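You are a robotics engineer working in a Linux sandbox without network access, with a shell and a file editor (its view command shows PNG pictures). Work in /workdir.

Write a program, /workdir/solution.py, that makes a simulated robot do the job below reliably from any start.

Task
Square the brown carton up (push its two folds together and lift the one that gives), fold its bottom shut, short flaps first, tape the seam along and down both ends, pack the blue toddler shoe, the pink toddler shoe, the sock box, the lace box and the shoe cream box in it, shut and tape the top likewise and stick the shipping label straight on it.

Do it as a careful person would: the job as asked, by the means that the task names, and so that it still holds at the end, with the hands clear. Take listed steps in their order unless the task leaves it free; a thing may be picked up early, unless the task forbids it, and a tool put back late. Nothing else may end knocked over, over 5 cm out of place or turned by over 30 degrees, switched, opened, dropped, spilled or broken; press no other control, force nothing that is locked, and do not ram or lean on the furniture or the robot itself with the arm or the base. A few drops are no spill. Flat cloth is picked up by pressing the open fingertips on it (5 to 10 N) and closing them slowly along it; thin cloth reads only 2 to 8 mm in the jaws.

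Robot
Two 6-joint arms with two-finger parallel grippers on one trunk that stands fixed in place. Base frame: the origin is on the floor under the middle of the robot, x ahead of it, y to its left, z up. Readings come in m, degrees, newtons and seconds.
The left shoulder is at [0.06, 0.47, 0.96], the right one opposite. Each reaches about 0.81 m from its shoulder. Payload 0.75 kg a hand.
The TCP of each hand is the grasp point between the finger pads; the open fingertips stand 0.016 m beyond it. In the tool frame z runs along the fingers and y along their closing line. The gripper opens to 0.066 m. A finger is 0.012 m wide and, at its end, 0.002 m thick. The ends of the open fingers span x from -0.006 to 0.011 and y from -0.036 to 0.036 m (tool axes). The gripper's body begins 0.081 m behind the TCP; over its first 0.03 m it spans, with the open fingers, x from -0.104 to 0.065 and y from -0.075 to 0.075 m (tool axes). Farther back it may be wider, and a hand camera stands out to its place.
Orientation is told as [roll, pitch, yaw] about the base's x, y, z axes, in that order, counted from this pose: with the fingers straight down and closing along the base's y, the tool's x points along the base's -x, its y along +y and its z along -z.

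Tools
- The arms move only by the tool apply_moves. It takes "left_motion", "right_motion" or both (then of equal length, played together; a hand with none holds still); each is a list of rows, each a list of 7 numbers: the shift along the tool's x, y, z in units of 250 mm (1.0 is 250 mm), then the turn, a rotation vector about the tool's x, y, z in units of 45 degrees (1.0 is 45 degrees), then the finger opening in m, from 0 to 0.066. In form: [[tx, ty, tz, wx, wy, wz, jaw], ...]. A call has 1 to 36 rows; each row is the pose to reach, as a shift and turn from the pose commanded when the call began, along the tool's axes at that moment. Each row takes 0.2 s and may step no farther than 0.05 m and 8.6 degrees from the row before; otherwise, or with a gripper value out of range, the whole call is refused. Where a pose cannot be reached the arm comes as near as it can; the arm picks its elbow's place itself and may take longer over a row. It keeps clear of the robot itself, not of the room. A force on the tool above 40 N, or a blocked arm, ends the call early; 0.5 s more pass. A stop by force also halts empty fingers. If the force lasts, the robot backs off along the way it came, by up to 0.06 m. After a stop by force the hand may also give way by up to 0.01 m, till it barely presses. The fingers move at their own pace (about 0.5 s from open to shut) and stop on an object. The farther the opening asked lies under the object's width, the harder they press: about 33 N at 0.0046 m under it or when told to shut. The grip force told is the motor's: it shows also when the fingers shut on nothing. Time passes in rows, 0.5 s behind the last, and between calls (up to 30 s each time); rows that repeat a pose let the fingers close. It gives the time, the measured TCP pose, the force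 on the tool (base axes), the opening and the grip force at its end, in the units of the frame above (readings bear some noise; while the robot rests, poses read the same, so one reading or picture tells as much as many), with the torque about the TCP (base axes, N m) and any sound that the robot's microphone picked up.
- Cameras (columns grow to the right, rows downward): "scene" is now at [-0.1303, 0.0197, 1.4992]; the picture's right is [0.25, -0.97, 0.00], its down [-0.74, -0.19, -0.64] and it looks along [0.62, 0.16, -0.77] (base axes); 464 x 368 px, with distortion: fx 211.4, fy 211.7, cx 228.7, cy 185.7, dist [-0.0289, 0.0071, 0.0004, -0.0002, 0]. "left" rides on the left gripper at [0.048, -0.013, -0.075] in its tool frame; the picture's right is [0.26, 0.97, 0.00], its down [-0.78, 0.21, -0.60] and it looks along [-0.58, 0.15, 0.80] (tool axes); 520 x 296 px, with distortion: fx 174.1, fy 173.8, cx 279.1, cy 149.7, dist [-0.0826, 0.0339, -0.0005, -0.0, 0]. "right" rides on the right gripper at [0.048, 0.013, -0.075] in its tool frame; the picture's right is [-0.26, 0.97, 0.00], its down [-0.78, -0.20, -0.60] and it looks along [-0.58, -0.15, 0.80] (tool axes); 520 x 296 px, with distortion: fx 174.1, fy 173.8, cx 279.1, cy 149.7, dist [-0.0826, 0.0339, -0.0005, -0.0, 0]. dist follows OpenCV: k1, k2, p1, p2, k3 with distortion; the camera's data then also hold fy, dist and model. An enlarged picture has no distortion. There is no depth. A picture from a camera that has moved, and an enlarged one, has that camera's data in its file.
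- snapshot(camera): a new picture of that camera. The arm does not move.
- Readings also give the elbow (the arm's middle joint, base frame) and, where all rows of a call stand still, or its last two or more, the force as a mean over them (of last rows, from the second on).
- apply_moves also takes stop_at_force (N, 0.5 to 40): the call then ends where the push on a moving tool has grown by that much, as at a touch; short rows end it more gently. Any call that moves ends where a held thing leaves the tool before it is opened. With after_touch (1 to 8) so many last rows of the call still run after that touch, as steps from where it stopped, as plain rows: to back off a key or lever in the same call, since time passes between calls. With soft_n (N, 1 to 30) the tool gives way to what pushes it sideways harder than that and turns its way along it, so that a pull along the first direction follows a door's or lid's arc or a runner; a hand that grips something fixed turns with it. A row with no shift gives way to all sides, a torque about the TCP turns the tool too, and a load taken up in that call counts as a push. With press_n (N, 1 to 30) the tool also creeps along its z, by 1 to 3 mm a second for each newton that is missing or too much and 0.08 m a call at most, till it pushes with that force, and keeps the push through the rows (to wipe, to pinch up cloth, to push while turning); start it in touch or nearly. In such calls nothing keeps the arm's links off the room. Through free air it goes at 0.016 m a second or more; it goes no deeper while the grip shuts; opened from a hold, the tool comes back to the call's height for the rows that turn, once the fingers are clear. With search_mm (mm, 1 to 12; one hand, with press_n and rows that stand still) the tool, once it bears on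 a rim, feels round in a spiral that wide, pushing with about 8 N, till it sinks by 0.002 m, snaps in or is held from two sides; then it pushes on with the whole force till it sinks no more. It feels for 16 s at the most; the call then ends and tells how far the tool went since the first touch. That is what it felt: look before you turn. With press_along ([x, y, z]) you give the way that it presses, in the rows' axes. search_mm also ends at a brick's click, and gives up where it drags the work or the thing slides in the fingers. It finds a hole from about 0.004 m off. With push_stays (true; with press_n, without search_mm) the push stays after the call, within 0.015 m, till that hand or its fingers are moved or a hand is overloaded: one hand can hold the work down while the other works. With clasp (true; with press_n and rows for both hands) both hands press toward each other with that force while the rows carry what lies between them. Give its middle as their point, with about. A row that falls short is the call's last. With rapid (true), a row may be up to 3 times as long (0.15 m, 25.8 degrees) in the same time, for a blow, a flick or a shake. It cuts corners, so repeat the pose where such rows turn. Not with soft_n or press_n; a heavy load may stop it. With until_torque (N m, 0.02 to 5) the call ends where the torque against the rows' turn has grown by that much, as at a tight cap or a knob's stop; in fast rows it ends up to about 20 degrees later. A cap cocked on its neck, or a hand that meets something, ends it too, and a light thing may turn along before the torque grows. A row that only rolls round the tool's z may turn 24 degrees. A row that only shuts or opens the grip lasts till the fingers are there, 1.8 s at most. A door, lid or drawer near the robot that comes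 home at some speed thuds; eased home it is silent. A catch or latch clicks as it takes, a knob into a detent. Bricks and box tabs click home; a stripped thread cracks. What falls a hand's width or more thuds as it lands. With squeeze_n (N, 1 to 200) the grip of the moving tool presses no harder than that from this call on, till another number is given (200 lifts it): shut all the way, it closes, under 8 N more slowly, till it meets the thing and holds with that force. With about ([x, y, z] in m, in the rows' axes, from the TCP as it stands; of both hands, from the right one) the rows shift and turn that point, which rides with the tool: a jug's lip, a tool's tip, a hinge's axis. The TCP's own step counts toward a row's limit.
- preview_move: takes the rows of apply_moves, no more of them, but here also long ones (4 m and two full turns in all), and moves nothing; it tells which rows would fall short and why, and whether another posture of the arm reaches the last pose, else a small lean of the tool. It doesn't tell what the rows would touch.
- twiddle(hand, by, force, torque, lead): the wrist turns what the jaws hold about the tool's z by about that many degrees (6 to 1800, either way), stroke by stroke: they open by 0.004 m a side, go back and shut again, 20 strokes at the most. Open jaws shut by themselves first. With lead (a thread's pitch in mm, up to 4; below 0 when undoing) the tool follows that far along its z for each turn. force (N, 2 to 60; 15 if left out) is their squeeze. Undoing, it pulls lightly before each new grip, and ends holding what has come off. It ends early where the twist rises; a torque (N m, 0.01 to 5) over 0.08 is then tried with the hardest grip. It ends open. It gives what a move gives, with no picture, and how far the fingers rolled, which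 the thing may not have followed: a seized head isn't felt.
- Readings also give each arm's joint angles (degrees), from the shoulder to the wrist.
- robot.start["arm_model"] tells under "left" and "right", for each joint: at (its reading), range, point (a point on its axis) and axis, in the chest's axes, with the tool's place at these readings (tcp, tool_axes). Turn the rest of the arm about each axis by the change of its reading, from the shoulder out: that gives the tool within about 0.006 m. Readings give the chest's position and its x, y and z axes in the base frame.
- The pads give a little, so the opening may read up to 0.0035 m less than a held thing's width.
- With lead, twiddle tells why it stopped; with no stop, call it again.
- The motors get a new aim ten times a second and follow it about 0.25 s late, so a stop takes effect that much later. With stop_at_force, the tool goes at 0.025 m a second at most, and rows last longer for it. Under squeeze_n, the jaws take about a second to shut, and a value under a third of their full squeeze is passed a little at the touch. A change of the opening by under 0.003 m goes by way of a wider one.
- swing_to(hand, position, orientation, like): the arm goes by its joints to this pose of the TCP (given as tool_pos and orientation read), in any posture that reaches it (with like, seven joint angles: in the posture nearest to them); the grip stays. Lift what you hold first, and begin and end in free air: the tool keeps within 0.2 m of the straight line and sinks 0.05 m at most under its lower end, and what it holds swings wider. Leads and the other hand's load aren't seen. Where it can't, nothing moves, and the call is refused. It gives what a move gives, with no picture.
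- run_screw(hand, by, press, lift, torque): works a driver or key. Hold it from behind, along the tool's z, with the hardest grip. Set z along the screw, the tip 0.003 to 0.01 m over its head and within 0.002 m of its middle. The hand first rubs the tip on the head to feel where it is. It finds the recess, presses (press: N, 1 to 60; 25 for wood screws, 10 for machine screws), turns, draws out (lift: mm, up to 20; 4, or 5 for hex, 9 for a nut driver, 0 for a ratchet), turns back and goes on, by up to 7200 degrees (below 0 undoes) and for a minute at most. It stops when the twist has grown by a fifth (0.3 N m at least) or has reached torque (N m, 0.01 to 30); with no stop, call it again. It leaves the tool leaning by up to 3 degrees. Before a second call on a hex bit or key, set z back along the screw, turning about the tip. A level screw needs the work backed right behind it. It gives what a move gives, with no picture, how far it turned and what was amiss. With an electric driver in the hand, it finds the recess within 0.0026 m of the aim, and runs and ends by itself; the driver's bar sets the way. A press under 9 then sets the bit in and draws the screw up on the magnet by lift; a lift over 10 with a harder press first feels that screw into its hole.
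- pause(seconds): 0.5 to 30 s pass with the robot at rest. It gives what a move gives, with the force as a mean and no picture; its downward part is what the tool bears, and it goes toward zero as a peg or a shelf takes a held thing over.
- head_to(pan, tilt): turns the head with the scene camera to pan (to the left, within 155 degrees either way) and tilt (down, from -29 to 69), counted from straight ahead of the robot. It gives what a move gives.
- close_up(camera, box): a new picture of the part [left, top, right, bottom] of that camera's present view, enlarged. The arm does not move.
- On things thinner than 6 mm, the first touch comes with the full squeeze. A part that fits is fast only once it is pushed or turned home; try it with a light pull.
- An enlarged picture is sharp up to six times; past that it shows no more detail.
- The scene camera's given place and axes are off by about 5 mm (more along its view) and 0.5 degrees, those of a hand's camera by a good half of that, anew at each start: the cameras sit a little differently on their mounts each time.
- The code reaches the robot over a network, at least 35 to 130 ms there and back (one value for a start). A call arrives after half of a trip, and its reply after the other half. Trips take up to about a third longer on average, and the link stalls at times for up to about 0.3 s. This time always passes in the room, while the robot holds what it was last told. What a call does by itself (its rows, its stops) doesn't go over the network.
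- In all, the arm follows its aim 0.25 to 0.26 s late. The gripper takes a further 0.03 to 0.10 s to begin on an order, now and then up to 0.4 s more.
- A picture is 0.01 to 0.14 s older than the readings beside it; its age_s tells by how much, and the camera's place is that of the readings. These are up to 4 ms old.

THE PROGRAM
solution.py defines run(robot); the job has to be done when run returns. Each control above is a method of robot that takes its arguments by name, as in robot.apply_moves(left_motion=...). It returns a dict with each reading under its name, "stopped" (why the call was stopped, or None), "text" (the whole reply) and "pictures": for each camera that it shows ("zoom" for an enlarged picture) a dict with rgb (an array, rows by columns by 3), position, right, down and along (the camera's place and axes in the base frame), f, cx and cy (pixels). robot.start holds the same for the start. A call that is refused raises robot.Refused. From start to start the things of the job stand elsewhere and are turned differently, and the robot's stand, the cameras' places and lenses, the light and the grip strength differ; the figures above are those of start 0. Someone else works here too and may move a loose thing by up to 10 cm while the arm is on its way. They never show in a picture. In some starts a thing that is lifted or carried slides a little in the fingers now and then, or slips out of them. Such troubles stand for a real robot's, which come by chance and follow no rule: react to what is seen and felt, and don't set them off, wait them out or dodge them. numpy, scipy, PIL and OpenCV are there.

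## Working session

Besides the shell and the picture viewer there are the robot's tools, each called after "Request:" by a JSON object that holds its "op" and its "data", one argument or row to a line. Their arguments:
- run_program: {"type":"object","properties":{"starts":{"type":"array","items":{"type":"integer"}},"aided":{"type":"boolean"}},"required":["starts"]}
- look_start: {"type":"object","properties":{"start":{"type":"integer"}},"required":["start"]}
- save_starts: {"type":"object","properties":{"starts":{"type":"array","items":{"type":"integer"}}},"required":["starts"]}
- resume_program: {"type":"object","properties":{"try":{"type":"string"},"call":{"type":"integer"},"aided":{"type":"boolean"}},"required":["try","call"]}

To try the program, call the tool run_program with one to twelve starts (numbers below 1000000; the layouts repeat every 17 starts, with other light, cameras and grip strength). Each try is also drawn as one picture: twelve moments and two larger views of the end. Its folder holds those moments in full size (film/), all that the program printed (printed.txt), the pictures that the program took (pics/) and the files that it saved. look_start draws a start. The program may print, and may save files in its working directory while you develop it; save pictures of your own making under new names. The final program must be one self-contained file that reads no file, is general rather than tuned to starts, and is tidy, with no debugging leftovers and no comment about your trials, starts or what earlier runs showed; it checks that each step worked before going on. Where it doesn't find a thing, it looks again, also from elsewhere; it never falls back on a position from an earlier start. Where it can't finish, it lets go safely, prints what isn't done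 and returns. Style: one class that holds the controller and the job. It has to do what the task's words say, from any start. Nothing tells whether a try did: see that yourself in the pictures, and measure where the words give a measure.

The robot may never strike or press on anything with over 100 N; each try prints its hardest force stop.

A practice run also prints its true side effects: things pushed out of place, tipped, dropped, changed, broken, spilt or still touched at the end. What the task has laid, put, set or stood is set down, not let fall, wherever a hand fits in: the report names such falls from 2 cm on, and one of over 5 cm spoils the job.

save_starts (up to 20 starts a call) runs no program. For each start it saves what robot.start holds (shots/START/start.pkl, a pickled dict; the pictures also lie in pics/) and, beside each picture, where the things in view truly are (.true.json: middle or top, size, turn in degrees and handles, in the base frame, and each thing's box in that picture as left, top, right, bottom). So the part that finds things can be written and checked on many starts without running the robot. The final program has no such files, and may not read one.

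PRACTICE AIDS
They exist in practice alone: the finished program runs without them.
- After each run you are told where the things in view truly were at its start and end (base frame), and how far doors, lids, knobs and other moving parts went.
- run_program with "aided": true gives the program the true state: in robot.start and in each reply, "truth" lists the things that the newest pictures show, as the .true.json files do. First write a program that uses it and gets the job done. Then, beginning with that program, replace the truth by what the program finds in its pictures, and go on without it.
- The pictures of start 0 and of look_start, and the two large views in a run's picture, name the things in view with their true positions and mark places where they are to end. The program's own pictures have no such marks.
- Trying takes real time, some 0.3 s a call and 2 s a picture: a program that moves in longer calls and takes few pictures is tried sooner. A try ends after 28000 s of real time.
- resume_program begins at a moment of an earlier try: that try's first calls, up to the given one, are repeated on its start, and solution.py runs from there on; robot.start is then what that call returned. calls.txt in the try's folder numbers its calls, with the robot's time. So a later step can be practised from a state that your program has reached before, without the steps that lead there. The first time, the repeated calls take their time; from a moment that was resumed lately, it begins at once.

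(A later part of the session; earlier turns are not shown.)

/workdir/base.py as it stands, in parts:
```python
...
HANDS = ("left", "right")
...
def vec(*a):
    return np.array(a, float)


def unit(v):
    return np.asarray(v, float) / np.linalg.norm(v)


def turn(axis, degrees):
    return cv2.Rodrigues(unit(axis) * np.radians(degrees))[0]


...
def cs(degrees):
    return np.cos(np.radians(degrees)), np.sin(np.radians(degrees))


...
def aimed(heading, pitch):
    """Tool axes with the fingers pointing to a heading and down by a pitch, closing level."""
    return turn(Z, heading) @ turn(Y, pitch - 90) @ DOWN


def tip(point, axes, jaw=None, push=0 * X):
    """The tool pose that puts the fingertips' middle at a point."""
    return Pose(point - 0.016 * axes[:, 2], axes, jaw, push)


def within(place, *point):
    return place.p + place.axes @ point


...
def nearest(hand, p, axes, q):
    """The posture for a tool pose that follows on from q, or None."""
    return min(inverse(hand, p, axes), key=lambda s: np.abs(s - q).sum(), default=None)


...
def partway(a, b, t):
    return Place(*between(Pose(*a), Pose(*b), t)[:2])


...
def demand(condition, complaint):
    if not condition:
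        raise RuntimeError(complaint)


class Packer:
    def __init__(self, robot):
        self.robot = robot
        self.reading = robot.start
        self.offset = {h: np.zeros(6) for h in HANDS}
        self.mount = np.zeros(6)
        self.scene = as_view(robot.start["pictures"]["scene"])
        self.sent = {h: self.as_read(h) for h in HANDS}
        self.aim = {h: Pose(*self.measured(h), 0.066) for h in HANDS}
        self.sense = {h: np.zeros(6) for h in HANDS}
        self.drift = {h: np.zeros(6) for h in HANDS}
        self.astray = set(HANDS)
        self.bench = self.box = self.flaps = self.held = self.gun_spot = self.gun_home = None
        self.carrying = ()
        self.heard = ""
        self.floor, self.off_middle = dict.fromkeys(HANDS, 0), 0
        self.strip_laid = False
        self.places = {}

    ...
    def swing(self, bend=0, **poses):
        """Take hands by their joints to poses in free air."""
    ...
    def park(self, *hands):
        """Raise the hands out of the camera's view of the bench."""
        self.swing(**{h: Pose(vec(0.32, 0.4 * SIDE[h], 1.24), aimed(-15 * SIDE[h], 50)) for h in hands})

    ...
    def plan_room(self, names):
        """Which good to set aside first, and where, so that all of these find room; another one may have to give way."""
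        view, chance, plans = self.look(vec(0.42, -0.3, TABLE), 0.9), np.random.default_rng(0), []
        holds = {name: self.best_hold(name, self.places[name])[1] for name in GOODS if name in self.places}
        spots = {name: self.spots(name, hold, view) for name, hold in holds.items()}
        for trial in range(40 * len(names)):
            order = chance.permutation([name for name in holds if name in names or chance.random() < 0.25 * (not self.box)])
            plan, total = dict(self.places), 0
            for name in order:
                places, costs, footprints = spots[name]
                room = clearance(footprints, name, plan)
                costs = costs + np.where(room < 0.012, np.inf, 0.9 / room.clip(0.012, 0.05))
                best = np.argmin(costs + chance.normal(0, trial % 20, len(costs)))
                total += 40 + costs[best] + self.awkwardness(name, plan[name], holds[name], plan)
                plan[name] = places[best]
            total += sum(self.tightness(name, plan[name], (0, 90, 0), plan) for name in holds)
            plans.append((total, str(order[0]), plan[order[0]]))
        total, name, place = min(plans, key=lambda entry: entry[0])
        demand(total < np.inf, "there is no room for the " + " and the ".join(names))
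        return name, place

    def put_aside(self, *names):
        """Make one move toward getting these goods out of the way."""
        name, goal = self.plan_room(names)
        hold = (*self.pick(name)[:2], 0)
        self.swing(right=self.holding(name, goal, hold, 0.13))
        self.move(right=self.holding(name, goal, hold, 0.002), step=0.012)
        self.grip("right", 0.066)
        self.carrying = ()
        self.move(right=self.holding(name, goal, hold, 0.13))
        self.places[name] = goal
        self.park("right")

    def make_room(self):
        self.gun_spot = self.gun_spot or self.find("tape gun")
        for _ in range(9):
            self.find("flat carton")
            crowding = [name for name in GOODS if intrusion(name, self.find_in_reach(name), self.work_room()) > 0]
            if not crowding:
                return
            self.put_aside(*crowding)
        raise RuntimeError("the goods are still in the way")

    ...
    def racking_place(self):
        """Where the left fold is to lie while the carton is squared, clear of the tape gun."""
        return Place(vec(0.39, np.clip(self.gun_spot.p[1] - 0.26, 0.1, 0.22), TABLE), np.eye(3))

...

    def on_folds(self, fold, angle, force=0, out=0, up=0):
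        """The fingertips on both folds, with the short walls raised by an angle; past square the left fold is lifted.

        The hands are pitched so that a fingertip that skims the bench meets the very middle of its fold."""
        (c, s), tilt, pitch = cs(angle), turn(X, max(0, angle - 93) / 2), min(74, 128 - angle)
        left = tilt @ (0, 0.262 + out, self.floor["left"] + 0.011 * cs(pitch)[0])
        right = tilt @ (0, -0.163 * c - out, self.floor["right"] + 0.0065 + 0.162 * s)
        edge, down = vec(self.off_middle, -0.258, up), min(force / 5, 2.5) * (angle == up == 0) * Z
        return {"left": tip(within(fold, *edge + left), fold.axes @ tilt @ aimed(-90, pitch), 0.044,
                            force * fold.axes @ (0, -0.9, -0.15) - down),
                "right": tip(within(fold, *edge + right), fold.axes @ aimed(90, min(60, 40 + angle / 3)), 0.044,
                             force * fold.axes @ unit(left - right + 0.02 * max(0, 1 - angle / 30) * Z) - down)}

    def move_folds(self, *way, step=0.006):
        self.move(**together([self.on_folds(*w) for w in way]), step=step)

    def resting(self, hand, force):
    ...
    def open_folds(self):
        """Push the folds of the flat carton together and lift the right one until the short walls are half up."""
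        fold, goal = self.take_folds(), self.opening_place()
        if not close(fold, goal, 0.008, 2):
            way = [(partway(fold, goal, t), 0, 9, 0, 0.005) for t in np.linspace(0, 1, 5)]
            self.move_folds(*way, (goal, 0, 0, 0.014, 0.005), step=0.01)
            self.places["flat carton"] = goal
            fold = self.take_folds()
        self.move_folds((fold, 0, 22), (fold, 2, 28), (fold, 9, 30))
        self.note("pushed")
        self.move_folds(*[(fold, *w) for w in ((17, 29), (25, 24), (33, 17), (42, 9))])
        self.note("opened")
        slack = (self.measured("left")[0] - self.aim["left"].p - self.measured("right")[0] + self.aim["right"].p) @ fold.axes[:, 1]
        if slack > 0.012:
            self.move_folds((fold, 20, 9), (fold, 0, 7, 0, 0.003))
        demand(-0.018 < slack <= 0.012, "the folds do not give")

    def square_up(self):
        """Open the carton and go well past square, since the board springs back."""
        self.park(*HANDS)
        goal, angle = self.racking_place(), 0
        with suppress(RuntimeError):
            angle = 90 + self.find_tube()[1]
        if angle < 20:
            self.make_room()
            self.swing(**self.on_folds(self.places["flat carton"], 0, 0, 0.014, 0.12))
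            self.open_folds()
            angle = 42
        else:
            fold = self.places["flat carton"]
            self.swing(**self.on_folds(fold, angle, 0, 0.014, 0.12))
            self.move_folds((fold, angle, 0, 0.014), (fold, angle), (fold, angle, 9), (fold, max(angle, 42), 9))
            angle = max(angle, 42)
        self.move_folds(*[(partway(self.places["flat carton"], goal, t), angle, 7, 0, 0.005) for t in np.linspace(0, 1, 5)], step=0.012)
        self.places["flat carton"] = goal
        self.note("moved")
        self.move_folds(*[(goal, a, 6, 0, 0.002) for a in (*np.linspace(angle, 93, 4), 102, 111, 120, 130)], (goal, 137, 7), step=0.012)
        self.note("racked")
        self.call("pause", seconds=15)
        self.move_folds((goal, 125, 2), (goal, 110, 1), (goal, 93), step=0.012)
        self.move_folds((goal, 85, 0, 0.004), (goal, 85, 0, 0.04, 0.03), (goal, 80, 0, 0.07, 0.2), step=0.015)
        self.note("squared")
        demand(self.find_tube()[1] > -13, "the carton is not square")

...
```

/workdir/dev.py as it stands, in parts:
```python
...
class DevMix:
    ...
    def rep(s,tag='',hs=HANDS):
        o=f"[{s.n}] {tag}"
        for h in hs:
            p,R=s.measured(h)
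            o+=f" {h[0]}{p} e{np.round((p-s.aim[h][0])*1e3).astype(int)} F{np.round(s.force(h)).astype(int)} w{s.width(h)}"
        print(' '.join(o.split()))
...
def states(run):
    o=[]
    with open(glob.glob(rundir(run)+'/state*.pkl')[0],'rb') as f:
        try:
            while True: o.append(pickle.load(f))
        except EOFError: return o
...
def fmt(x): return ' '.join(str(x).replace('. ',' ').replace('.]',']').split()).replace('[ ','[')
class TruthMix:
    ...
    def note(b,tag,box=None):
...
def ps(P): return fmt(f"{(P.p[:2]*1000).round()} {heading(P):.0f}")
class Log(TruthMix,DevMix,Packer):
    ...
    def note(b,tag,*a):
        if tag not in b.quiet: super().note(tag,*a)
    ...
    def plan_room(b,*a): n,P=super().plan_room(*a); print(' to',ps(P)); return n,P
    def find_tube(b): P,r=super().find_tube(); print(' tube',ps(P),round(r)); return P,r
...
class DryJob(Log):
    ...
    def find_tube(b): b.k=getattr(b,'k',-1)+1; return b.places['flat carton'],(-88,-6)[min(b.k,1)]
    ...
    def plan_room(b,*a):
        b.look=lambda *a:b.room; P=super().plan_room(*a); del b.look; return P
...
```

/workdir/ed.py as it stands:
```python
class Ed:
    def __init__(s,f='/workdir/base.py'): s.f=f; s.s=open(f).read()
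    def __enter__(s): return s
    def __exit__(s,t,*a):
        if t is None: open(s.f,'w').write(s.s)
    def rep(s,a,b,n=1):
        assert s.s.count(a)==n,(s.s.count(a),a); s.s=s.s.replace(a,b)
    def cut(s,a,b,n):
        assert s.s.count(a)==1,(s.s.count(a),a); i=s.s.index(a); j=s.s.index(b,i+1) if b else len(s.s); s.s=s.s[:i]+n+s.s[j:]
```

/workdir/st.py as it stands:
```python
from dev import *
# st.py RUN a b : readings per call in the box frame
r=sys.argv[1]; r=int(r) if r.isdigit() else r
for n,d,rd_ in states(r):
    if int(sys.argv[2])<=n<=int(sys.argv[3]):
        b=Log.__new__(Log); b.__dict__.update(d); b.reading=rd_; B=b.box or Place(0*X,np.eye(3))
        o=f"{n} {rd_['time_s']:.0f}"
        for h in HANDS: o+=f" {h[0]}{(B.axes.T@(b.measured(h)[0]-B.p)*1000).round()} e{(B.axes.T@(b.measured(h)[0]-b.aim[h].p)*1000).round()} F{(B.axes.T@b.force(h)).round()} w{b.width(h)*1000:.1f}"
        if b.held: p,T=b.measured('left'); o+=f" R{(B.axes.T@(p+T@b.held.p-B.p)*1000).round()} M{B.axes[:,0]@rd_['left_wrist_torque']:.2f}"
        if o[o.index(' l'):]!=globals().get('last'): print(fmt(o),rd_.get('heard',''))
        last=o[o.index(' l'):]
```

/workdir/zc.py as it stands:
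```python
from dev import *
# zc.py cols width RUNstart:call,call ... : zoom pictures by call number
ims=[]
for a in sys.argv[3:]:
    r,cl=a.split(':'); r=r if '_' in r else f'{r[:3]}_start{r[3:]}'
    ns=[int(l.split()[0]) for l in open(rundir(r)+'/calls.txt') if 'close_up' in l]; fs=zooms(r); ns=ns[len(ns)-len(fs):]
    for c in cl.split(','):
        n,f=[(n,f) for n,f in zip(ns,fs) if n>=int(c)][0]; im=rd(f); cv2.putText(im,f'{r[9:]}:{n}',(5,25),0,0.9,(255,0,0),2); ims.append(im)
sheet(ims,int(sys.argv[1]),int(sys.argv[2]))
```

```bash
cd /workdir; for s in 105 110 108 102 107 111 114 116; do echo "--$s"; grep -E "^== |Could not|STOP" runs/122_start$s/log.txt | cut -c1-110 | awk '/^==/{h=$0;next}{print h": "$0}'; done; for s in 110 107 114; do echo "--$s"; sed -n '/^== 2/,/^== 3/p' runs/122_start$s/log.txt | grep -v "^find\|^glance" | cut -c1-170 | head -40; done
```

```text
--105
== 17 @788: Could not stick the label on: the label is not in the fingers
== 17 @788: Could not stick the label on: the label is not in the fingers
== 17 @788: Could not stick the label on: the label is not in the fingers
== 17 @788: Could not stick the label on: the label is not in the fingers
--110
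== 2 @240: STOP 302 stopped in row 11 (right hand): the arm was blocked (hand on something outside); the comma
== 2 @240: Could not square the carton up: stopped in row 11 (right hand): the arm was blocked (hand on something outside
== 2 @240: Could not square the carton up: the carton is not square
== 2 @240: Could not square the carton up: there is no room for the blue shoe and the pink shoe and the sock box
== 2 @240: Could not square the carton up: there is no room for the blue shoe and the pink shoe and the sock box
--108
--102
== 1 @163: STOP 281 stopped in row 12 (right hand): the held thing left the tool; the commanded pose is now th
== 1 @163: Could not make room on the bench: stopped in row 12 (right hand): the held thing left the tool; the commanded 
== 1 @163: STOP 342 stopped in row 8 (right hand): the held thing left the tool; the commanded pose is now the
== 1 @163: Could not make room on the bench: stopped in row 8 (right hand): the held thing left the tool; the commanded p
== 10 @715: Could not pack the sock box: the right arm cannot follow its way
== 10 @715: STOP 735 stopped in row 12 (right hand): the force on the tool changed by as much as was asked; the
== 10 @715: Could not pack the sock box: the right arm cannot follow its way
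== 10 @715: STOP 763 stopped in row 11 (right hand): the force on the tool changed by as much as was asked; the
== 10 @715: STOP 784 stopped in row 9 (right hand): the force on the tool passed its limit at 42 N (the reading
== 10 @715: Could not pack the sock box: stopped in row 9 (right hand): the force on the tool passed its limit at 42 N (th
== 10 @715: STOP 806 stopped in row 8 (right hand): the force on the tool passed its limit at 45 N (the reading
== 10 @715: Could not pack the sock box: stopped in row 8 (right hand): the force on the tool passed its limit at 45 N (th
--107
== 1 @161: Could not make room on the bench: the shoe cream box is not in the fingers
== 2 @306: Could not square the carton up: the folds do not give
== 2 @306: Could not square the carton up: the folds do not give
== 2 @306: Could not square the carton up: the folds do not give
== 2 @306: Could not square the carton up: the folds do not give
--111
== 11 @521: Could not pack the lace box: the lace box is not in the fingers
== 17 @755: STOP 767 stopped in row 5 (left hand): the held thing left the tool; the commanded pose is now the 
== 17 @755: Could not stick the label on: stopped in row 5 (left hand): the held thing left the tool; the commanded pose i
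--114
== 2 @265: Could not square the carton up: the folds do not give
== 2 @265: Could not square the carton up: the folds do not give
== 2 @265: Could not square the carton up: the folds do not give
== 2 @265: Could not square the carton up: the folds do not give
--116
--110
== 2 @240
 tube [497 392] -10 -84
[269] floor [0.001 0.004] box[455 185 804] -10 tilt90 rack2 l0 r-0 f0 L e[1 -1 4] F[-5 1 11] w43 R e[1 1 7] F[-5 -10 11] w45
[279] taken [0.001 0.004] box[456 190 804] -10 tilt90 rack2 l0 r-0 f0 L e[-0 4 -0] F[-1 14 3] w44 R e[-2 4 2] F[-2 -14 6] w44
[291] floor [0.001 0.003] box[327 183 804] -1 tilt90 rack2 l0 r0 L e[-0 -1 -0] F[-3 1 10] w43 R e[2 2 6] F[-5 -8 9] w45
[301] taken [0.002 0.003] box[327 184 804] -0 tilt90 rack2 l0 r-0 f0 L e[-1 1 -1] F[-3 13 3] w44 R e[2 1 2] F[-2 -18 7] w44
STOP 302 stopped in row 11 (right hand): the arm was blocked (hand on something outside); the comma
[302] FAIL ['square_up:1091', 'open_folds:1073', 'move_folds:1035', 'move:586']
[303] fail box[329 182 814] 1 tilt90 rack6 l0 r0 L e[0 0 0] F[-1 1 3] w44 R e[0 0 0] F[1 -1 0] w44
Could not square the carton up: stopped in row 11 (right hand): the arm was blocked (hand on something outside); the commanded pose is now the measured one
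 tube [336 391] 1 -85
[338] floor [0.001 0.003] box[332 180 804] 1 tilt90 rack2 l0 r-0 L e[-1 1 2] F[-5 3 18] w43 R e[0 1 4] F[-4 -6 9] w44
[348] taken [0.002 0.003] box[331 178 804] 2 tilt90 rack2 l0 r-0 L e[-1 -3 -1] F[-3 12 2] w44 R e[4 -2 0] F[-4 -19 10] w44
[360] floor [0.001 0.003] box[322 178 804] -1 tilt90 rack2 l0 r0 L e[-3 -1 2] F[-6 4 18] w43 R e[2 1 6] F[-5 -9 10] w45
[370] taken [0.002 0.003] box[323 178 804] -0 tilt90 rack2 l0 r-0 f0 L e[-3 -0 -1] F[-3 17 3] w44 R e[3 1 3] F[-2 -17 7] w44
[372] pushed box[324 177 815] 0 tilt90 rack10 l0 r-0 f0 L e[-3 -2 -1] F[-5 27 7] w44 R e[4 0 2] F[2 -28 -1] w44
[374] opened box[323 198 860] -0 tilt90 rack44 l0 r-0 L e[-4 -3 -1] F[-2 7 1] w44 R e[2 3 9] F[-0 -9 1] w44
[376] moved box[380 34 861] -1 tilt90 rack44 l0 r0 b0 L e[-6 -2 -4] F[-5 8 -0] w44 R e[-2 5 5] F[5 -2 1] w44
[378] racked box[382 6 821] -0 tilt90 rack13 l0 f0 b0 L e[-8 -9 -4] F[1 0 -4] w44 R e[-15 12 4] F[-4 -5 -0] w44
[382] squared box[383 6 821] -0 tilt90 rack13 l0 f0 L e[-1 -1 -1] F[-1 -0 -2] w44 R e[-2 -0 2] F[-1 0 -2] w44
 tube [389 214] -1 -73
[383] FAIL ['square_up:1107']
[384] fail L e[-1 -1 -1] F[-1 -0 -2] w44 R e[-2 -0 2] F[-1 0 -2] w44
Could not square the carton up: the carton is not square
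 tube [389 214] -1 -73
[406] FAIL ['square_up:1089', 'make_room:961', 'put_aside:944', 'plan_room:264', 'plan_room:939']
[407] fail box[383 6 821] -0 tilt90 rack13 L e[1 -0 1] F[-1 -0 -0] w66 R e[1 -2 -1] F[-1 1 0] w66
Could not square the carton up: there is no room for the blue shoe and the pink shoe and the sock box
 tube [389 214] -1 -73
[429] FAIL ['square_up:1089', 'make_room:961', 'put_aside:944', 'plan_room:264', 'plan_room:939']
[430] fail L e[1 -0 -2] F[-1 -1 -1] w66 R e[1 -1 -3] F[-1 0 -1] w66
Could not square the carton up: there is no room for the blue shoe and the pink shoe and the sock box
ERR RuntimeError('step 2') []
--107
== 2 @306
 tube [368 268] -8 -89
[311] OFF flat carton [360 267] -8 true [373 265] -10
[334] floor [-0.001 0.001] box[336 58 804] -10 tilt90 rack2 l0 r-0 f0 b0 L e[0 1 2] F[-6 1 9] w44 R e[1 3 1] F[-2 -6 8] w44
[344] taken [-0.001 0.002] box[337 61 804] -10 tilt90 rack2 l0 f-0 L e[3 1 0] F[-1 13 4] w44 R e[3 2 -0] F[-1 -15 7] w44
[357] floor [-0.001 0 ] box[331 61 804] -8 tilt90 rack2 l0 r-0 f0 b0 L e[-1 -0 2] F[-3 2 10] w44 R e[2 3 3] F[-3 -6 10] w44
[367] taken [-0.001 0.001] box[332 62 804] -8 tilt90 rack2 l0 f0 b0 L e[3 -0 0] F[-2 13 10] w44 R e[6 0 0] F[-1 -16 1] w44
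[369] pushed box[333 62 816] -8 tilt90 rack9 l0 r-0 f0 b0 L e[5 -1 0] F[1 25 10] w44 R e[5 -1 -2] F[4 -27 -4] w45
[371] opened box[320 20 804] -5 tilt90 rack2 l-1 b-0 L e[-3 -18 2] F[-2 1 0] w44 R e[-8 8 1] F[1 -0 -3] w44
[371] FAIL ['square_up:1091', 'open_folds:1080']
[372] fail L e[-3 -18 2] F[-2 1 0] w44 R e[-8 8 1] F[1 -0 -3] w44
Could not square the carton up: the folds do not give
 tube [336 232] -4 -89
[406] floor [-0.001 0.001] box[320 20 804] -5 tilt90 rack2 l-0 r0 f0 b0 L e[-2 1 2] F[-4 3 15] w45 R e[-1 -1 2] F[-3 -5 11] w44
[416] taken [0 0.002] box[320 22 804] -5 tilt90 rack2 l-0 r0 f0 b0 L e[1 -0 -1] F[-1 13 7] w44 R e[1 -0 -1] F[-2 -14 6] w44
[418] pushed box[318 24 815] -5 tilt90 rack9 l-0 r0 f0 b0 L e[1 -1 -1] F[-2 28 6] w44 R e[-2 -1 -3] F[5 -25 -4] w44
[420] opened box[307 -15 804] -4 tilt90 rack2 l-0 b-0 L e[-3 -18 2] F[1 -2 1] w44 R e[-10 7 0] F[0 0 -4] w44
[420] FAIL ['square_up:1091', 'open_folds:1080']
[421] fail L e[-3 -18 2] F[1 -2 1] w44 R e[-10 7 0] F[0 0 -4] w44
Could not square the carton up: the folds do not give
 tube [318 197] -3 -88
[456] floor [-0.001 -0.001] box[307 -15 804] -4 tilt90 rack2 l-0 r0 f0 b-0 L e[-1 -1 4] F[-4 3 12] w44 R e[0 -1 2] F[-4 -6 13] w44
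[466] taken [-0.001 0 ] box[307 -13 804] -3 tilt90 rack2 l-0 f0 L e[2 -0 1] F[-2 14 6] w44 R e[1 -1 -0] F[-3 -17 6] w44
[468] pushed box[306 -12 815] -4 tilt90 rack9 l0 f0 L e[1 -0 -0] F[-1 30 12] w44 R e[-2 -1 -4] F[4 -28 -4] w44
[470] opened box[292 -49 804] -2 tilt90 rack2 l-0 b-0 L e[-5 -20 4] F[0 -1 -0] w44 R e[-9 9 1] F[0 0 -3] w44
[470] FAIL ['square_up:1091', 'open_folds:1080']
[471] fail L e[-5 -20 4] F[0 -1 -0] w44 R e[-9 9 1] F[0 0 -3] w44
Could not square the carton up: the folds do not give
 tube [298 164] -1 -88
[505] floor [-0.002 -0.001] box[292 -49 804] -2 tilt90 rack2 l-0 r0 f0 b0 L e[-2 1 1] F[-4 5 12] w45 R e[4 -2 2] F[-3 -6 11] w44
[515] taken [-0.002 0 ] box[290 -46 804] -3 tilt90 rack2 l-0 r0 f0 b0 L e[1 -1 -0] F[-2 13 8] w44 R e[3 1 -1] F[1 -12 -0] w44
[517] pushed box[289 -45 815] -4 tilt89 rack9 l-0 r-0 f0 b1 L e[1 -2 0] F[-1 26 7] w44 R e[0 0 -3] F[6 -27 -8] w44
[519] opened box[281 -77 804] -3 tilt90 rack2 l-0 b-0 L e[-4 -20 5] F[-0 -1 1] w44 R e[-5 10 1] F[0 -1 -4] w44
[519] FAIL ['square_up:1091', 'open_folds:1080']
[520] fail L e[-4 -20 5] F[-0 -1 1] w44 R e[-5 10 1] F[0 -1 -4] w44
Could not square the carton up: the folds do not give
ERR RuntimeError('step 2') []
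--114
== 2 @265
 tube [542 349] -6 -84
[295] floor [0.001 0.004] box[516 135 804] -6 tilt90 rack2 l0 r-0 f0 b0 L e[-3 -0 4] F[-10 0 11] w43 R e[2 -0 6] F[-9 -7 11] w43
[305] taken [0.001 0.004] box[515 133 804] -6 tilt90 rack2 l0 r-0 f0 b0 L e[-0 -3 0] F[-1 12 6] w44 R e[3 -3 -0] F[-2 -17 5] w44
[317] floor [0 0.003] box[323 135 804] -2 tilt90 rack2 l0 f-0 b0 L e[-0 0 3] F[-5 1 17] w43 R e[1 2 6] F[-4 -9 11] w44
[327] taken [0 0.003] box[324 139 804] -2 tilt90 rack2 l0 f-0 b0 L e[2 0 -0] F[-3 17 9] w44 R e[1 1 1] F[-1 -18 6] w44
[329] pushed box[322 140 814] -3 tilt90 rack9 l0 f0 L e[3 -0 0] F[-5 29 7] w44 R e[-5 1 -4] F[2 -29 -2] w44
[331] opened box[318 105 804] -1 tilt90 rack2 l0 f0 b0 L e[-1 -14 1] F[-1 -0 1] w44 R e[-14 10 0] F[-0 1 -3] w44
[331] FAIL ['square_up:1091', 'open_folds:1080']
[332] fail L e[-1 -14 1] F[-1 -0 1] w44 R e[-14 10 0] F[-0 1 -3] w44
Could not square the carton up: the folds do not give
 tube [326 319] -0 -85
 to [587 -131] 79
[354] pick sock box [351 -236] -6 0 (0, 70, 0)
 glance [1 -1] 6 [0.51 0.09]
[394] floor [0 0.002] box[318 105 804] -0 tilt90 rack2 l0 r0 f0 b0 L e[-3 0 1] F[-5 3 15] w43 R e[-1 1 3] F[-5 -6 9] w43
[404] taken [0.001 0.005] box[319 108 804] -1 tilt90 rack2 l0 f0 L e[1 -0 -1] F[-3 13 7] w44 R e[1 2 0] F[-0 -13 -0] w44
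[415] floor [0.001 0.002] box[322 107 804] -1 tilt90 rack2 l0 r0 f0 b0 L e[-0 2 2] F[-4 3 12] w44 R e[2 1 3] F[-4 -6 8] w44
[425] taken [0.002 0.002] box[322 109 804] -1 tilt90 rack2 l0 f0 L e[0 0 0] F[-3 15 3] w44 R e[3 2 1] F[-0 -15 4] w44
[427] pushed box[321 111 815] -2 tilt90 rack10 l0 f0 L e[1 0 -1] F[-2 27 3] w44 R e[-1 2 -0] F[2 -27 -3] w44
[429] opened box[316 77 804] 0 tilt90 rack2 l0 b0 L e[-0 -14 2] F[1 -2 1] w44 R e[-10 11 2] F[0 -1 -4] w44
[429] FAIL ['square_up:1091', 'open_folds:1080']
[430] fail L e[-0 -14 2] F[1 -2 1] w44 R e[-10 11 2] F[0 -1 -4] w44
Could not square the carton up: the folds do not give
 tube [325 290] 1 -88
 to [521 -236] 173
[452] pick pink shoe [505 -256] 171 2 (0, 90, 0)
 glance [-3 -1] 5 [0.61 0.09]
[492] floor [0.001 0.002] box[316 77 804] 0 tilt90 rack2 l0 r0 b0 L e[-1 1 2] F[-5 3 14] w43 R e[1 1 3] F[-6 -5 10] w43
[502] taken [0.002 0.003] box[317 80 804] -1 tilt90 rack2 l0 r0 b0 L e[1 -0 -0] F[-3 13 2] w44 R e[4 1 1] F[-0 -13 3] w44
[514] floor [0.001 0.002] box[324 80 804] -2 tilt90 rack2 l0 r-1 L e[4 -1 4] F[-5 3 13] w45 R e[2 1 3] F[-4 -5 8] w44
[524] taken [0.001 0.003] box[323 82 804] -3 tilt90 rack2 l0 r0 f0 b0 L e[3 -1 0] F[-1 12 6] w44 R e[3 1 1] F[1 -15 6] w44
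[526] pushed box[322 84 815] -3 tilt90 rack10 l0 r-1 L e[3 -1 0] F[-1 30 7] w44 R e[-1 1 -1] F[2 -28 -3] w44
[528] opened box[315 46 804] -0 tilt90 rack2 l0 r-0 b0 L e[1 -17 3] F[-0 -2 1] w44 R e[-11 10 1] F[-1 0 -3] w44
[528] FAIL ['square_up:1091', 'open_folds:1080']
[529] fail L e[1 -17 3] F[-0 -2 1] w44 R e[-11 10 1] F[-1 0 -3] w44
Could not square the carton up: the folds do not give
 tube [324 260] 0 -88
 to [309 -378] 78
[551] pick shoe cream box [376 -320] -61 0 (0, 70, 0)
```

```bash
cd /workdir && for s in 105 108 102 111 116; do echo "--$s"; sed -n '/^== 2/,/^== 3/p' runs/122_start$s/log.txt | grep -E "taken|pushed|opened|moved|racked" | tail -5| sed 's/tilt[0-9]* //; s/ [lrfb]-\?[0-9]\+//g; s/ w4[0-9]//g' | cut -c1-170; done
```

```text
--105
[300] taken [-0.002 -0 ] box[334 139 804] -1 rack2 L e[1 -3 1] F[-2 11 2] R e[2 3 1] F[1 -12 1]
[302] pushed box[334 140 816] -1 rack10 L e[-0 -4 0] F[-2 28 2] R e[3 3 0] F[2 -28 -1]
[304] opened box[333 159 860] -1 rack44 L e[0 -5 0] F[-2 7 -1] R e[-1 4 1] F[1 -8 1]
[306] moved box[394 -17 865] 0 rack47 L e[-3 -4 -0] F[-3 8 1] R e[-6 7 0] F[3 -1 0]
[308] racked box[394 70 929] 0 rack135 L e[1 1 -7] F[4 8 -8] R e[-6 6 7] F[-7 -14 7]
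--108
[304] taken [-0 -0.001] box[328 182 804] 0 rack2 L e[1 -0 0] F[-0 14 15] R e[-0 2 2] F[-0 -15 4]
[306] pushed box[325 182 814] 0 rack9 L e[-0 -2 -1] F[1 27 -3] R e[-3 2 -0] F[1 -27 -1]
[308] opened box[324 203 862] 0 rack46 L e[-1 -4 -0] F[1 5 -4] R e[-4 6 10] F[-1 -8 1]
[310] moved box[383 36 862] -0 rack45 L e[-2 -2 -2] F[-4 7 -0] R e[-4 4 3] F[3 -2 1]
[312] racked box[381 120 932] 0 rack135 L e[-2 -1 -5] F[3 9 -7] R e[-4 3 12] F[-5 -16 8]
--102
[458] taken [-0.001 0.001] box[337 320 804] -2 rack2 L e[-2 0 -0] F[2 14 -1] R e[3 3 5] F[1 -13 4]
[460] pushed box[333 319 812] -2 rack7 L e[-2 -2 0] F[-3 27 -2] R e[-4 1 -4] F[2 -25 -1]
[462] opened box[335 339 862] -2 rack45 L e[-3 -4 0] F[-0 8 -3] R e[-2 5 11] F[-3 -14 4]
[464] moved box[388 35 862] -2 rack44 L e[-0 2 -2] F[-3 9 1] R e[-6 6 2] F[3 -2 1]
[466] racked box[385 116 932] -2 rack135 L e[-6 -0 -8] F[-1 9 -7] R e[-4 5 13] F[-4 -14 8]
--111
[248] taken [-0.002 0.001] box[341 91 804] 2 rack2 L e[2 -3 0] F[-1 13 7] R e[0 2 0] F[-2 -15 4]
[250] pushed box[340 93 817] 2 rack11 L e[2 -3 -0] F[-1 26 7] R e[-1 4 1] F[3 -26 -1]
[252] opened box[339 113 860] 2 rack44 L e[2 -4 0] F[-1 8 8] R e[-4 4 1] F[0 -7 -0]
[254] moved box[380 -22 864] 0 rack46 L e[-3 -4 1] F[-3 7 0] R e[-6 5 -1] F[3 -1 -1]
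[256] racked box[379 65 929] 1 rack135 L e[-2 -1 -7] F[0 7 -7] R e[-6 4 6] F[-6 -12 6]
--116
[268] taken [0.001 0.003] box[341 52 804] -3 rack2 L e[4 -2 0] F[-1 14 6] R e[0 3 0] F[-1 -15 4]
[270] pushed box[339 53 817] -3 rack11 L e[4 -3 0] F[-1 25 8] R e[-4 4 1] F[3 -25 -1]
[272] opened box[341 73 860] -3 rack44 L e[4 -2 0] F[-1 10 7] R e[-2 4 2] F[-0 -6 -0]
[274] moved box[388 -35 863] -2 rack46 L e[-1 -3 0] F[-4 7 0] R e[-3 6 1] F[-4 -4 1]
[276] racked box[387 50 929] -2 rack135 L e[-5 0 -8] F[-2 9 -5] R e[-2 4 7] F[-4 -13 6]
```

```bash
cd /workdir && sed -n '/^class Log/,/^class Dry/p' dev.py | cut -c1-260 | head -90
```

```text
class Log(TruthMix,DevMix,Packer):
    """real perception; prints how it compares with the truth (aided runs)"""
    def note(b,tag,*a):
        if tag not in b.quiet: super().note(tag,*a)
    quiet=('shorts','astride','pinch','stood','out','right','left')
    def note_push(b,push):
        if not push: return
        b.snap()
        if 'red tape gun' not in b.truth: return print(push,end='; ')
        B=b.tbox()[0]; P,W=b.tgun(); W=B.axes.T@W; u=W[:,0]; p,T=b.measured('left')
        print(fmt(f"{push}{(B.axes.T@(P-B.p)*1000).round()}t{np.degrees(np.arcsin(W[1,2])):.0f} h{(T.T@(P-p)*1000).round()[:2]}M{-B.axes[:,0]@b.reading['left_wrist_torque']:.2f};"),end=' ')
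    def note_glance(b,name,view,place):
        l=b.places[name]; print(' glance',fmt(((place.p-l.p)[:2]*1000).round()),round(angle_between(place.axes,l.axes)),fmt(np.round(likeness(view,THINGS[name].parts,place),2)))
    def find(b,name):
        P=super().find(name); T=tplace(b.truth,name)
        if T and (np.linalg.norm(P.p-T.p)>0.012 or abs((heading(P)-heading(T)+90)%180-90)>6): print(f'[{b.n}] OFF',name,ps(P),'true',ps(T))
        return P
    def pick(b,name):
        print(f'[{b.n}] pick',name,ps(b.places[name]),fmt('%.0f %s'%b.best_hold(name,b.places[name]))); return super().pick(name)
    def plan_room(b,*a): n,P=super().plan_room(*a); print(' to',ps(P)); return n,P
    def find_tube(b): P,r=super().find_tube(); print(' tube',ps(P),round(r)); return P,r
    def note_goods(b):
        b.at(b.box.p,0.4); B=b.tbox()[0]
        print(fmt(' goods '+' '.join(f"{n[:4]}{(B.axes.T@(vec(*t['centre'])-B.p)*1000).round()} t{t.get('tilt',0)}" for n in GOODS if n not in b.places and (t:=b.truth.get(TN.get(n,n))))))
    def note_label(b,view,want,seen):
        t=b.truth.get('shipping label'); B=b.tbox()[0] if t else None
        print(fmt(f" label off{(want.axes.T@(seen.p-want.p)*1000).round()} {heading(seen)-heading(want):.0f} {np.round(likeness(view,LABEL,seen),2)}"+(f" true{(B.axes.T@(vec(*t['centre'])-B.p)*1000).round()} {(t['yaw']-heading(B)+45)%90-45:.0f} t{t.get('tilt')
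    def attempt(b,words,method,*a):
        def m(*a):
            try: method(*a)
            except Exception as e:
                import traceback; print(f'[{b.n}] FAIL',[f'{x.name}:{x.lineno}' for x in traceback.extract_tb(e.__traceback__)][1:-1]); b.note('fail'); raise
        return super().attempt(words,m,*a)
    def find_box(b,*f):
        P=super().find_box(*f); o=''
        if any('flap' in n for n in b.truth): o=ps(b.tbox()[0])
        if o: T=b.tbox()[0]; print(fmt(f" berr{(T.axes.T@(P.p-T.p)*1000)[:2].round()}{heading(P)-heading(T):+.0f}"+(f' {b.flaps.round()}' if len(f)>1 else '')),end=' ')
        return P
    def find_roller(b):
        super().find_roller(); o=''
        if 'red tape gun' in b.truth: P,W=b.tgun(); p,T=b.measured('left'); o=f"{(T.T@(P-p)*1000).round()} {angle_between(W,T@b.held.axes):.0f}"
        print(fmt(f' held {(b.held.p*1000).round()} true {o}'))
class DryJob(Log):
```

```bash
cd /workdir && cat > /tmp/g.py <<'EOF'
import sys; sys.path.insert(0,'/workdir')
from dev import *
import glob,re
for d in sorted(glob.glob('runs/1[12]*_start*')):
    try: L=open(d+'/log.txt').read()
    except: continue
    ns=[int(n) for n in re.findall(r'\[(\d+)\] pushed',L)]
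    if not ns: continue
    S={n:(s,r) for n,s,r in states(d[5:])}
    for n in ns[:1]:
        k=max(i for i in S if i<=n); s,r=S[k]; o=d[5:]+' '
        for h in HANDS:
            q=np.delete(r[h+'_joint angles'],2); qs=nearest(h,*s['sent'][h],q)
            o+=fmt(f"{h[0]} {1000*np.linalg.norm(s['sent'][h][0]-r[h+'_tool_pos']):.0f} dq{(qs-q).round(1)} ")
        print(o,'BLK' if 'blocked' in L else '')
EOF
python /tmp/g.py | tail -22; grep -h "blocked" runs/1*/log.txt | grep STOP | cut -c1-100
```

```text
116_start102 l 40 dq[6.1 -0.2 1.3 2 2.2 -0.7]r 92 dq[6.3 -3.2 -3 0.3 0.6 0.3] 
116_start108 l 35 dq[6 -0.6 0.1 2.5 1.6 -0.2]r 75 dq[6.1 -2.9 -2.3 1.7 1.1 -0 ] BLK
116_start109 l 36 dq[5.7 -0.5 -0.6 3.1 1.4 0.1]r 77 dq[7 -2.9 -2.4 1.9 1.3 0 ] 
116_start110 l 33 dq[5.4 -0.6 -0.6 2.7 1.4 -0.2]r 81 dq[7.6 -2.8 -2.2 0.9 1.2 -0.8] 
116_start113 l 34 dq[5.6 -0.6 0.4 1.5 2 -0.9]r 72 dq[5.4 -3.1 -2.6 1.3 0.7 -0.6] 
116_start117 l 36 dq[5.8 -0.6 -1 2.4 1.1 1.1]r 73 dq[7.2 -2.5 -2 0.7 1.2 -0.3] 
120_start106 l 36 dq[6.3 -0.7 -0.1 2.2 1.4 -0.6]r 75 dq[6.6 -3.1 -2.2 0.9 -1.2 -0.5] 
122_start102 l 38 dq[5.8 -0.5 1.2 2.1 2 -0.6]r 92 dq[6.4 -3.3 -2.9 0.1 0.5 0.7] 
122_start105 l 34 dq[5.2 -0.8 -1.1 2.6 1.1 0.1]r 68 dq[6.6 -2.5 -2.1 -0.2 1.8 0.4] 
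122_start107 l 51 dq[7.2 -0.6 -1.1 1.8 0.8 -0.4]r 56 dq[5.9 -2.5 -2 -0.5 -2 0.2] 
122_start108 l 34 dq[5.7 -1.2 -0.3 1.9 1.6 -0.4]r 74 dq[6.5 -2.6 -2.7 0.7 0.9 -0.4] 
122_start110 l 32 dq[5.4 -0.4 -0.6 2.7 1.4 -0.2]r 77 dq[7.2 -2.4 -2.5 0.7 1.1 -0.4] BLK
122_start111 l 37 dq[5.6 -0.7 -1.2 2.7 0.3 -1 ]r 63 dq[7.1 -2 -1.3 0.9 1.6 -0.4] 
122_start114 l 37 dq[6.1 -0.4 -0.7 2.6 0.8 1 ]r 68 dq[6.1 -2.6 -2.9 0.8 1.6 1.2] 
122_start116 l 43 dq[6.1 -0.8 -1.3 2.3 0.2 -0.8]r 50 dq[6 -1.9 -1.1 0.8 1.7 -0.5] 
STOP 267 stopped in row 8 (right hand): the arm was blocked (hand on something outside); the comman
STOP 302 stopped in row 11 (right hand): the arm was blocked (hand on something outside); the comma
```

```bash
cd /workdir && cat > /tmp/e1.py <<'EOF'
from ed import Ed
with Ed() as e:
    e.cut('    def on_folds(self','    def move_folds','''    def on_folds(self, fold, angle, force=0, out=0, up=0):
        """The fingertips on both folds, with the short walls raised by an angle; past square the left fold is lifted.

        The right fingers butt end on against a fold that lies flat; once it gapes, they reach down past it."""
        (c, s), tilt, pitch = cs(angle), turn(X, max(0, angle - 93) / 2), min(74, 128 - angle)
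        slope = np.interp(angle, (0, 9, 17, 60, 93), (74, 74, 74, 74, 60) if self.gaping else (40, 29, 25, 30, 40))
        left = tilt @ (0, 0.262 + out, self.floor["left"] + 0.011 * cs(pitch)[0])
        right = tilt @ (0, -0.163 * c - out, self.floor["right"] + 0.0065 + 0.162 * s)
        right = right - self.gaping * tilt @ turn(X, min(0, 90 - angle)) @ Z * np.interp(angle, (0, 10, 60, 93), (0, 0.016, 0.016, 0.01))
        edge, down = vec(self.off_middle, -0.258, up), min(force / 5, 2.5) * (angle == up == 0) * Z
        return {"left": tip(within(fold, *edge + left), fold.axes @ tilt @ aimed(-90, pitch), 0.044,
                            force * fold.axes @ (0, -0.9, -0.15) - down),
                "right": tip(within(fold, *edge + right), fold.axes @ aimed(90, slope), 0.044,
                             force * fold.axes @ unit(left - right + 0.02 * max(0, 1 - angle / 30) * Z) - down)}

''')
    e.cut('        self.move_folds((fold, 0, 22), (fold, 2, 28)','        self.move_folds(*[(partway(self.places["flat carton"], goal, t), angle, 7','''        self.move_folds(*[(fold, *w) for w in ((0, 22), (2, 28), (9, 30), (17, 29), (25, 24), (33, 17), (42, 10), (60, 7))])
        self.note("opened")
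        self.move_folds((fold, 40, 4), (fold, 20, 1), (fold, 5), (fold, 5, 0, 0.02), step=0.01)
        self.move_folds((fold, 5, 0, 0.05, 0.15), step=0.02)

    def square_up(self):
        """Open the carton and go well past square, since the board springs back."""
        self.park(*HANDS)
        goal, self.gaping = self.racking_place(), False
        if not self.touched or self.find_tube()[1] < -79:
            self.make_room()
            self.open_folds()
        fold, rack = self.find_tube()
        demand(rack >= -79, "the folds do not give")
        self.gaping, angle = True, 85 + rack
        self.swing(**self.on_folds(fold, angle, 0, 0.025, 0.12))
        self.move_folds((fold, angle, 0, 0.025, 0.003), step=0.015)
        self.move_folds((fold, angle, 0, 0.01), (fold, angle), (fold, angle, 5), (fold, max(angle, 45), 8))
        self.note("again")
        angle = max(angle, 45)
''')
    e.rep('''        """Push the folds of the flat carton together and lift the right one until the short walls are half up."""
''','''        """Push the folds of the flat carton together and lift the right one so far that it stays gaping."""
        self.swing(**self.on_folds(self.places["flat carton"], 0, 0, 0.014, 0.12))
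''')
    e.rep('''        goal, self.gaping = self.racking_place(), False
        if not self.touched or self.find_tube()[1] < -79:
''','''        goal, self.gaping = self.racking_place(), False
        with suppress(RuntimeError):
            self.gaping = self.find_tube()[1] > -79
        if not self.gaping:
''')
    e.rep('demand(rack >= -79','demand(rack > -79')
    e.rep("        self.strip_laid = False\n        self.places = {}","        self.gaping = self.strip_laid = False\n        self.places = {}")
    e.rep('''        total, name, place = min(plans, key=lambda entry: entry[0])
        demand(total < np.inf, "there is no room for the " + " and the ".join(names))
        return name, place
''','''        total, name, place = min(plans, key=lambda entry: entry[0])
        return name, place if total < np.inf else None
''')
    e.rep('''        """Make one move toward getting these goods out of the way."""
        name, goal = self.plan_room(names)
''','''        """Make one move toward getting these goods out of the way; tell whether there was room for it."""
        name, goal = self.plan_room(names)
        if not goal:
            return False
''')
    e.rep('''        self.places[name] = goal
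        self.park("right")
''','''        self.places[name] = goal
        self.park("right")
        return True
''')
    e.rep('''            if not crowding:
                return
            self.put_aside(*crowding)
''','''            if not crowding or not self.put_aside(*crowding):
                return
''')
with Ed('dev.py') as e:
    e.rep("print(' to',ps(P))","print(' to',P and ps(P))")
EOF
PYTHONPATH=/workdir python /tmp/e1.py; for s in 105 111; do sed -n '/^== 17/,$p' runs/122_start$s/log.txt | cut -c1-150 | grep -v "fail \|Could"; done; sed -n '/^== 1 /,/^== 2/p;/^== 8/,$p' runs/122_start102/log.txt | cut -c1-150 | grep -v "Could"
```

```text
== 17 @788
[790] OFF label [689 310] -14 true [700 300] -14
 glance [-12 3] 1 [0.69 0.12]
label off[83 218 75] 10 [0 0] true[181 427 -39] 10 t0
[803] FAIL ['stick_label:1532']
[813] OFF label [689 309] -13 true [700 300] -14
 glance [-13 3] 1 [0.68 0.12]
label off[147 201 75] -7 [0 0] true[181 427 -39] 10 t0
[826] FAIL ['stick_label:1532']
[836] OFF label [689 309] -13 true [700 300] -14
 glance [-13 3] 1 [0.68 0.12]
label off[-37 135 75] -18 [0 0] true[181 426 -39] 10 t0
[849] FAIL ['stick_label:1532']
[859] OFF label [690 309] -13 true [700 299] -14
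 glance [-13 3] 2 [0.68 0.12]
label off[147 201 75] -7 [0 0] true[181 426 -39] 10 t0
[872] FAIL ['stick_label:1532']
ERR RuntimeError('step 17') []
== 17 @755
 glance [-5 -11] 2 [0.75 0.11]
STOP 767 stopped in row 5 (left hand): the held thing left the tool; the commanded pose is now the 
[767] FAIL ['stick_label:1526', 'move:586']
!! 771 left hand  row 14 (row 14: the arm can't take that pose from this posture; short by 0.014 m and 4.0 degrees)
 glance [-7 -10] 2 [0.72 0.13]
label off[5 -1 75] 1 [0.65 0.22] true[-48 1 54] -0 t29
== 18 @799
label off[4 -7 0] 0 [0.83 0.01] true[-50 -4 1] -0 t0
== 1 @163
 to [528 -205] -174
[182] pick pink shoe [458 -57] 153 2 (0, 90, 0)
 glance [5 0] 1 [0.7 0.06]
 to [334 -261] 180
[211] pick shoe cream box [335 -175] 13 0 (0, 70, 0)
 glance [-5 -0] 2 [0.54 0.06]
 to [513 -122] 7
[240] pick blue shoe [461 80] 8 48 (0, 70, 20)
 glance [-6 -3] 3 [0.61 0.05]
 to [544 -243] -179
[269] pick pink shoe [528 -208] -170 2 (0, 90, 0)
 glance [3 -0] 2 [0.62 0.12]
STOP 281 stopped in row 12 (right hand): the held thing left the tool; the commanded pose is now th
!! 281 heard thud
[281] FAIL ['make_room:961', 'put_aside:947', 'move:586']
[283] fail L e[0 0 0] F[0 0 -0] w0 R e[0 0 0] F[-1 0 4] w0
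 to [287 -174] 108
[304] pick lace box [291 23] 165 0 (0, 70, 0)
 glance [2 1] 1 [0.43 0.01]
 to [474 -253] -176
[333] pick pink shoe [535 -253] 178 2 (0, 90, 0)
 glance [4 -1] 3 [0.66 0.09]
STOP 342 stopped in row 8 (right hand): the held thing left the tool; the commanded pose is now the
[342] FAIL ['make_room:961', 'put_aside:945', 'pick:263', 'pick:886', 'move:586']
[343] fail L e[0 0 0] F[-0 0 -0] w30 R e[0 0 0] F[1 0 1] w0
 to [405 -206] 51
[364] pick sock box [278 -83] 174 0 (0, 70, 0)
 glance [4 1] 0 [0.45 0.1 ]
== 2 @392
== 8 @641
[657] pick blue shoe [512 -128] 7 2 (0, 90, 0)
 glance [-0 2] 0 [0.73 0.05]
berr[1 -2]-0 [674] in -0.001 box[355 20 855] -31 tilt0 rack90 r-0 f1 b0 L e[-4 1 -3] F[0 -0 -0] w0 R e[-2 1 -1] F[0 2 1] w50
goods blue[50 -36 -66] t0
== 9 @679
[687] pick pink shoe [533 -253] 178 2 (0, 90, 0)
 glance [4 0] 3 [0.65 0.09]
berr[2 -1]-0 [704] in 0.048 box[380 176 855] -41 tilt0 rack90 r2 f-3 b0 L e[-5 0 -4] F[-0 0 0] w0 R e[10 24 48] F[6 -14 33] w54
[707] in 0.049 box[382 177 855] -42 tilt0 rack90 r1 f3 b0 L e[-5 0 -4] F[-0 0 -1] w0 R e[5 23 49] F[7 -16 35] w53
[710] in 0.046 box[383 179 855] -42 tilt0 rack90 r1 f-3 b0 L e[-5 0 -4] F[-0 1 -1] w0 R e[6 23 46] F[5 -13 33] w55
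goods blue[50 -36 -66] t0 pink[98 -173 -92] t102
== 10 @715
[721] pick sock box [406 -205] -128 0 (180, 70, 0)
 glance [-2 -4] 1 [0.56 0.07]
berr[-1 1]+0 [733] FAIL ['pack:985', 'move:583']
[734] fail box[384 180 855] -42 tilt0 rack90 l0 r1 f2 b0 L e[-5 0 -4] F[0 0 -1] w0 R e[3 2 3] F[0 -0 -3] w46
STOP 735 stopped in row 12 (right hand): the force on the tool changed by as much as was asked; the
[745] OFF sock box [414 -284] -127 true [407 -275] -153
[749] pick sock box [414 -284] -127 0 (0, 70, 0)
 glance [-2 5] 7 [0.36 0.07]
berr[1 1]-0 [761] FAIL ['pack:985', 'move:583']
[762] fail L e[-3 -1 0] F[-0 -1 -1] w30 R e[-1 0 -0] F[0 4 1] w47
STOP 763 stopped in row 11 (right hand): the force on the tool changed by as much as was asked; the
[773] OFF sock box [416 -271] -87 true [407 -263] 33
[777] pick sock box [416 -271] -87 0 (0, 70, 0)
 glance [3 1] 0 [0.42 0.08]
STOP 784 stopped in row 9 (right hand): the force on the tool passed its limit at 42 N (the reading
[784] FAIL ['pack:975', 'pick:263', 'pick:882', 'move:586']
[785] fail box[384 179 855] -42 tilt0 rack90 l0 r1 f2 b0 L e[0 0 0] F[-1 -1 -1] w60 R e[0 0 0] F[1 5 2] w65
[795] OFF sock box [414 -274] -90 true [405 -265] 33
[799] pick sock box [414 -274] -90 0 (0, 70, 0)
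 glance [2 2] 1 [0.41 0.09]
STOP 806 stopped in row 8 (right hand): the force on the tool passed its limit at 45 N (the reading
[806] FAIL ['pack:975', 'pick:263', 'pick:882', 'move:586']
[807] fail L e[0 0 0] F[1 -1 0] w66 R e[0 0 0] F[0 -1 -3] w66
ERR RuntimeError('step 10') []
```

```bash
cd /workdir && python zc.py 3 420 122102:699,704,714 122105:790,795,802 && python st.py 122_start102 694 704 | cut -c1-200 | sed 's/l\[.*r\[/r[/'; python st.py 122_start105 793 800 | cut -c1-70
```

```text
694 1260 r[308 -133 -80] e[-3 2 1] F[0 1 1] w66.0 
695 1261 r[309 -133 -80] e[-1 1 1] F[-2 -3 2] w51.3 
696 1264 r[310 -134 42] e[-1 0 -7] F[1 0 -4] w51.3 
697 1271 r[175 -249 158] e[1 -1 -3] F[2 5 -1] w50.3 
698 1272 r[175 -249 158] e[1 -1 -3] F[3 4 -1] w50.3 
699 1272 r[173 -246 158] e[1 -1 -3] F[3 4 -1] w50.3 
700 1276 r[-28 -42 151] e[2 -2 1] F[-0 -9 -3] w50.3 
701 1277 r[-28 -41 151] e[2 -1 1] F[0 -10 -3] w50.3 
702 1280 r[-35 -55 -2] e[-4 2 6] F[0 0 6] w50.0 
703 1283 r[-17 -44 -18] e[14 22 48] F[3 -14 33] w54.0 
793 1428 l[76 415 100] e[-3 8 -2] F[1 -0 1] w29.6 r[129 -376 387] e[-1
794 1430 l[81 414 -31] e[1 6 1] F[-4 -0 3] w29.6 r[129 -375 387] e[-1 
795 1431 l[82 413 -31] e[1 6 1] F[-3 -0 1] w29.6 r[129 -375 387] e[-1 
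798 1432 l[109 413 -28] e[-1 -1 2] F[-4 -2 2] w29.6 r[129 -375 387] e[
799 1434 l[108 413 -30] e[-1 -1 0] F[-3 -1 2] w0.0 r[129 -375 387] e[-
800 1438 l[11 396 110] e[-2 -1 -3] F[4 1 -3] w0.0 r[129 -375 387] e[-1
```

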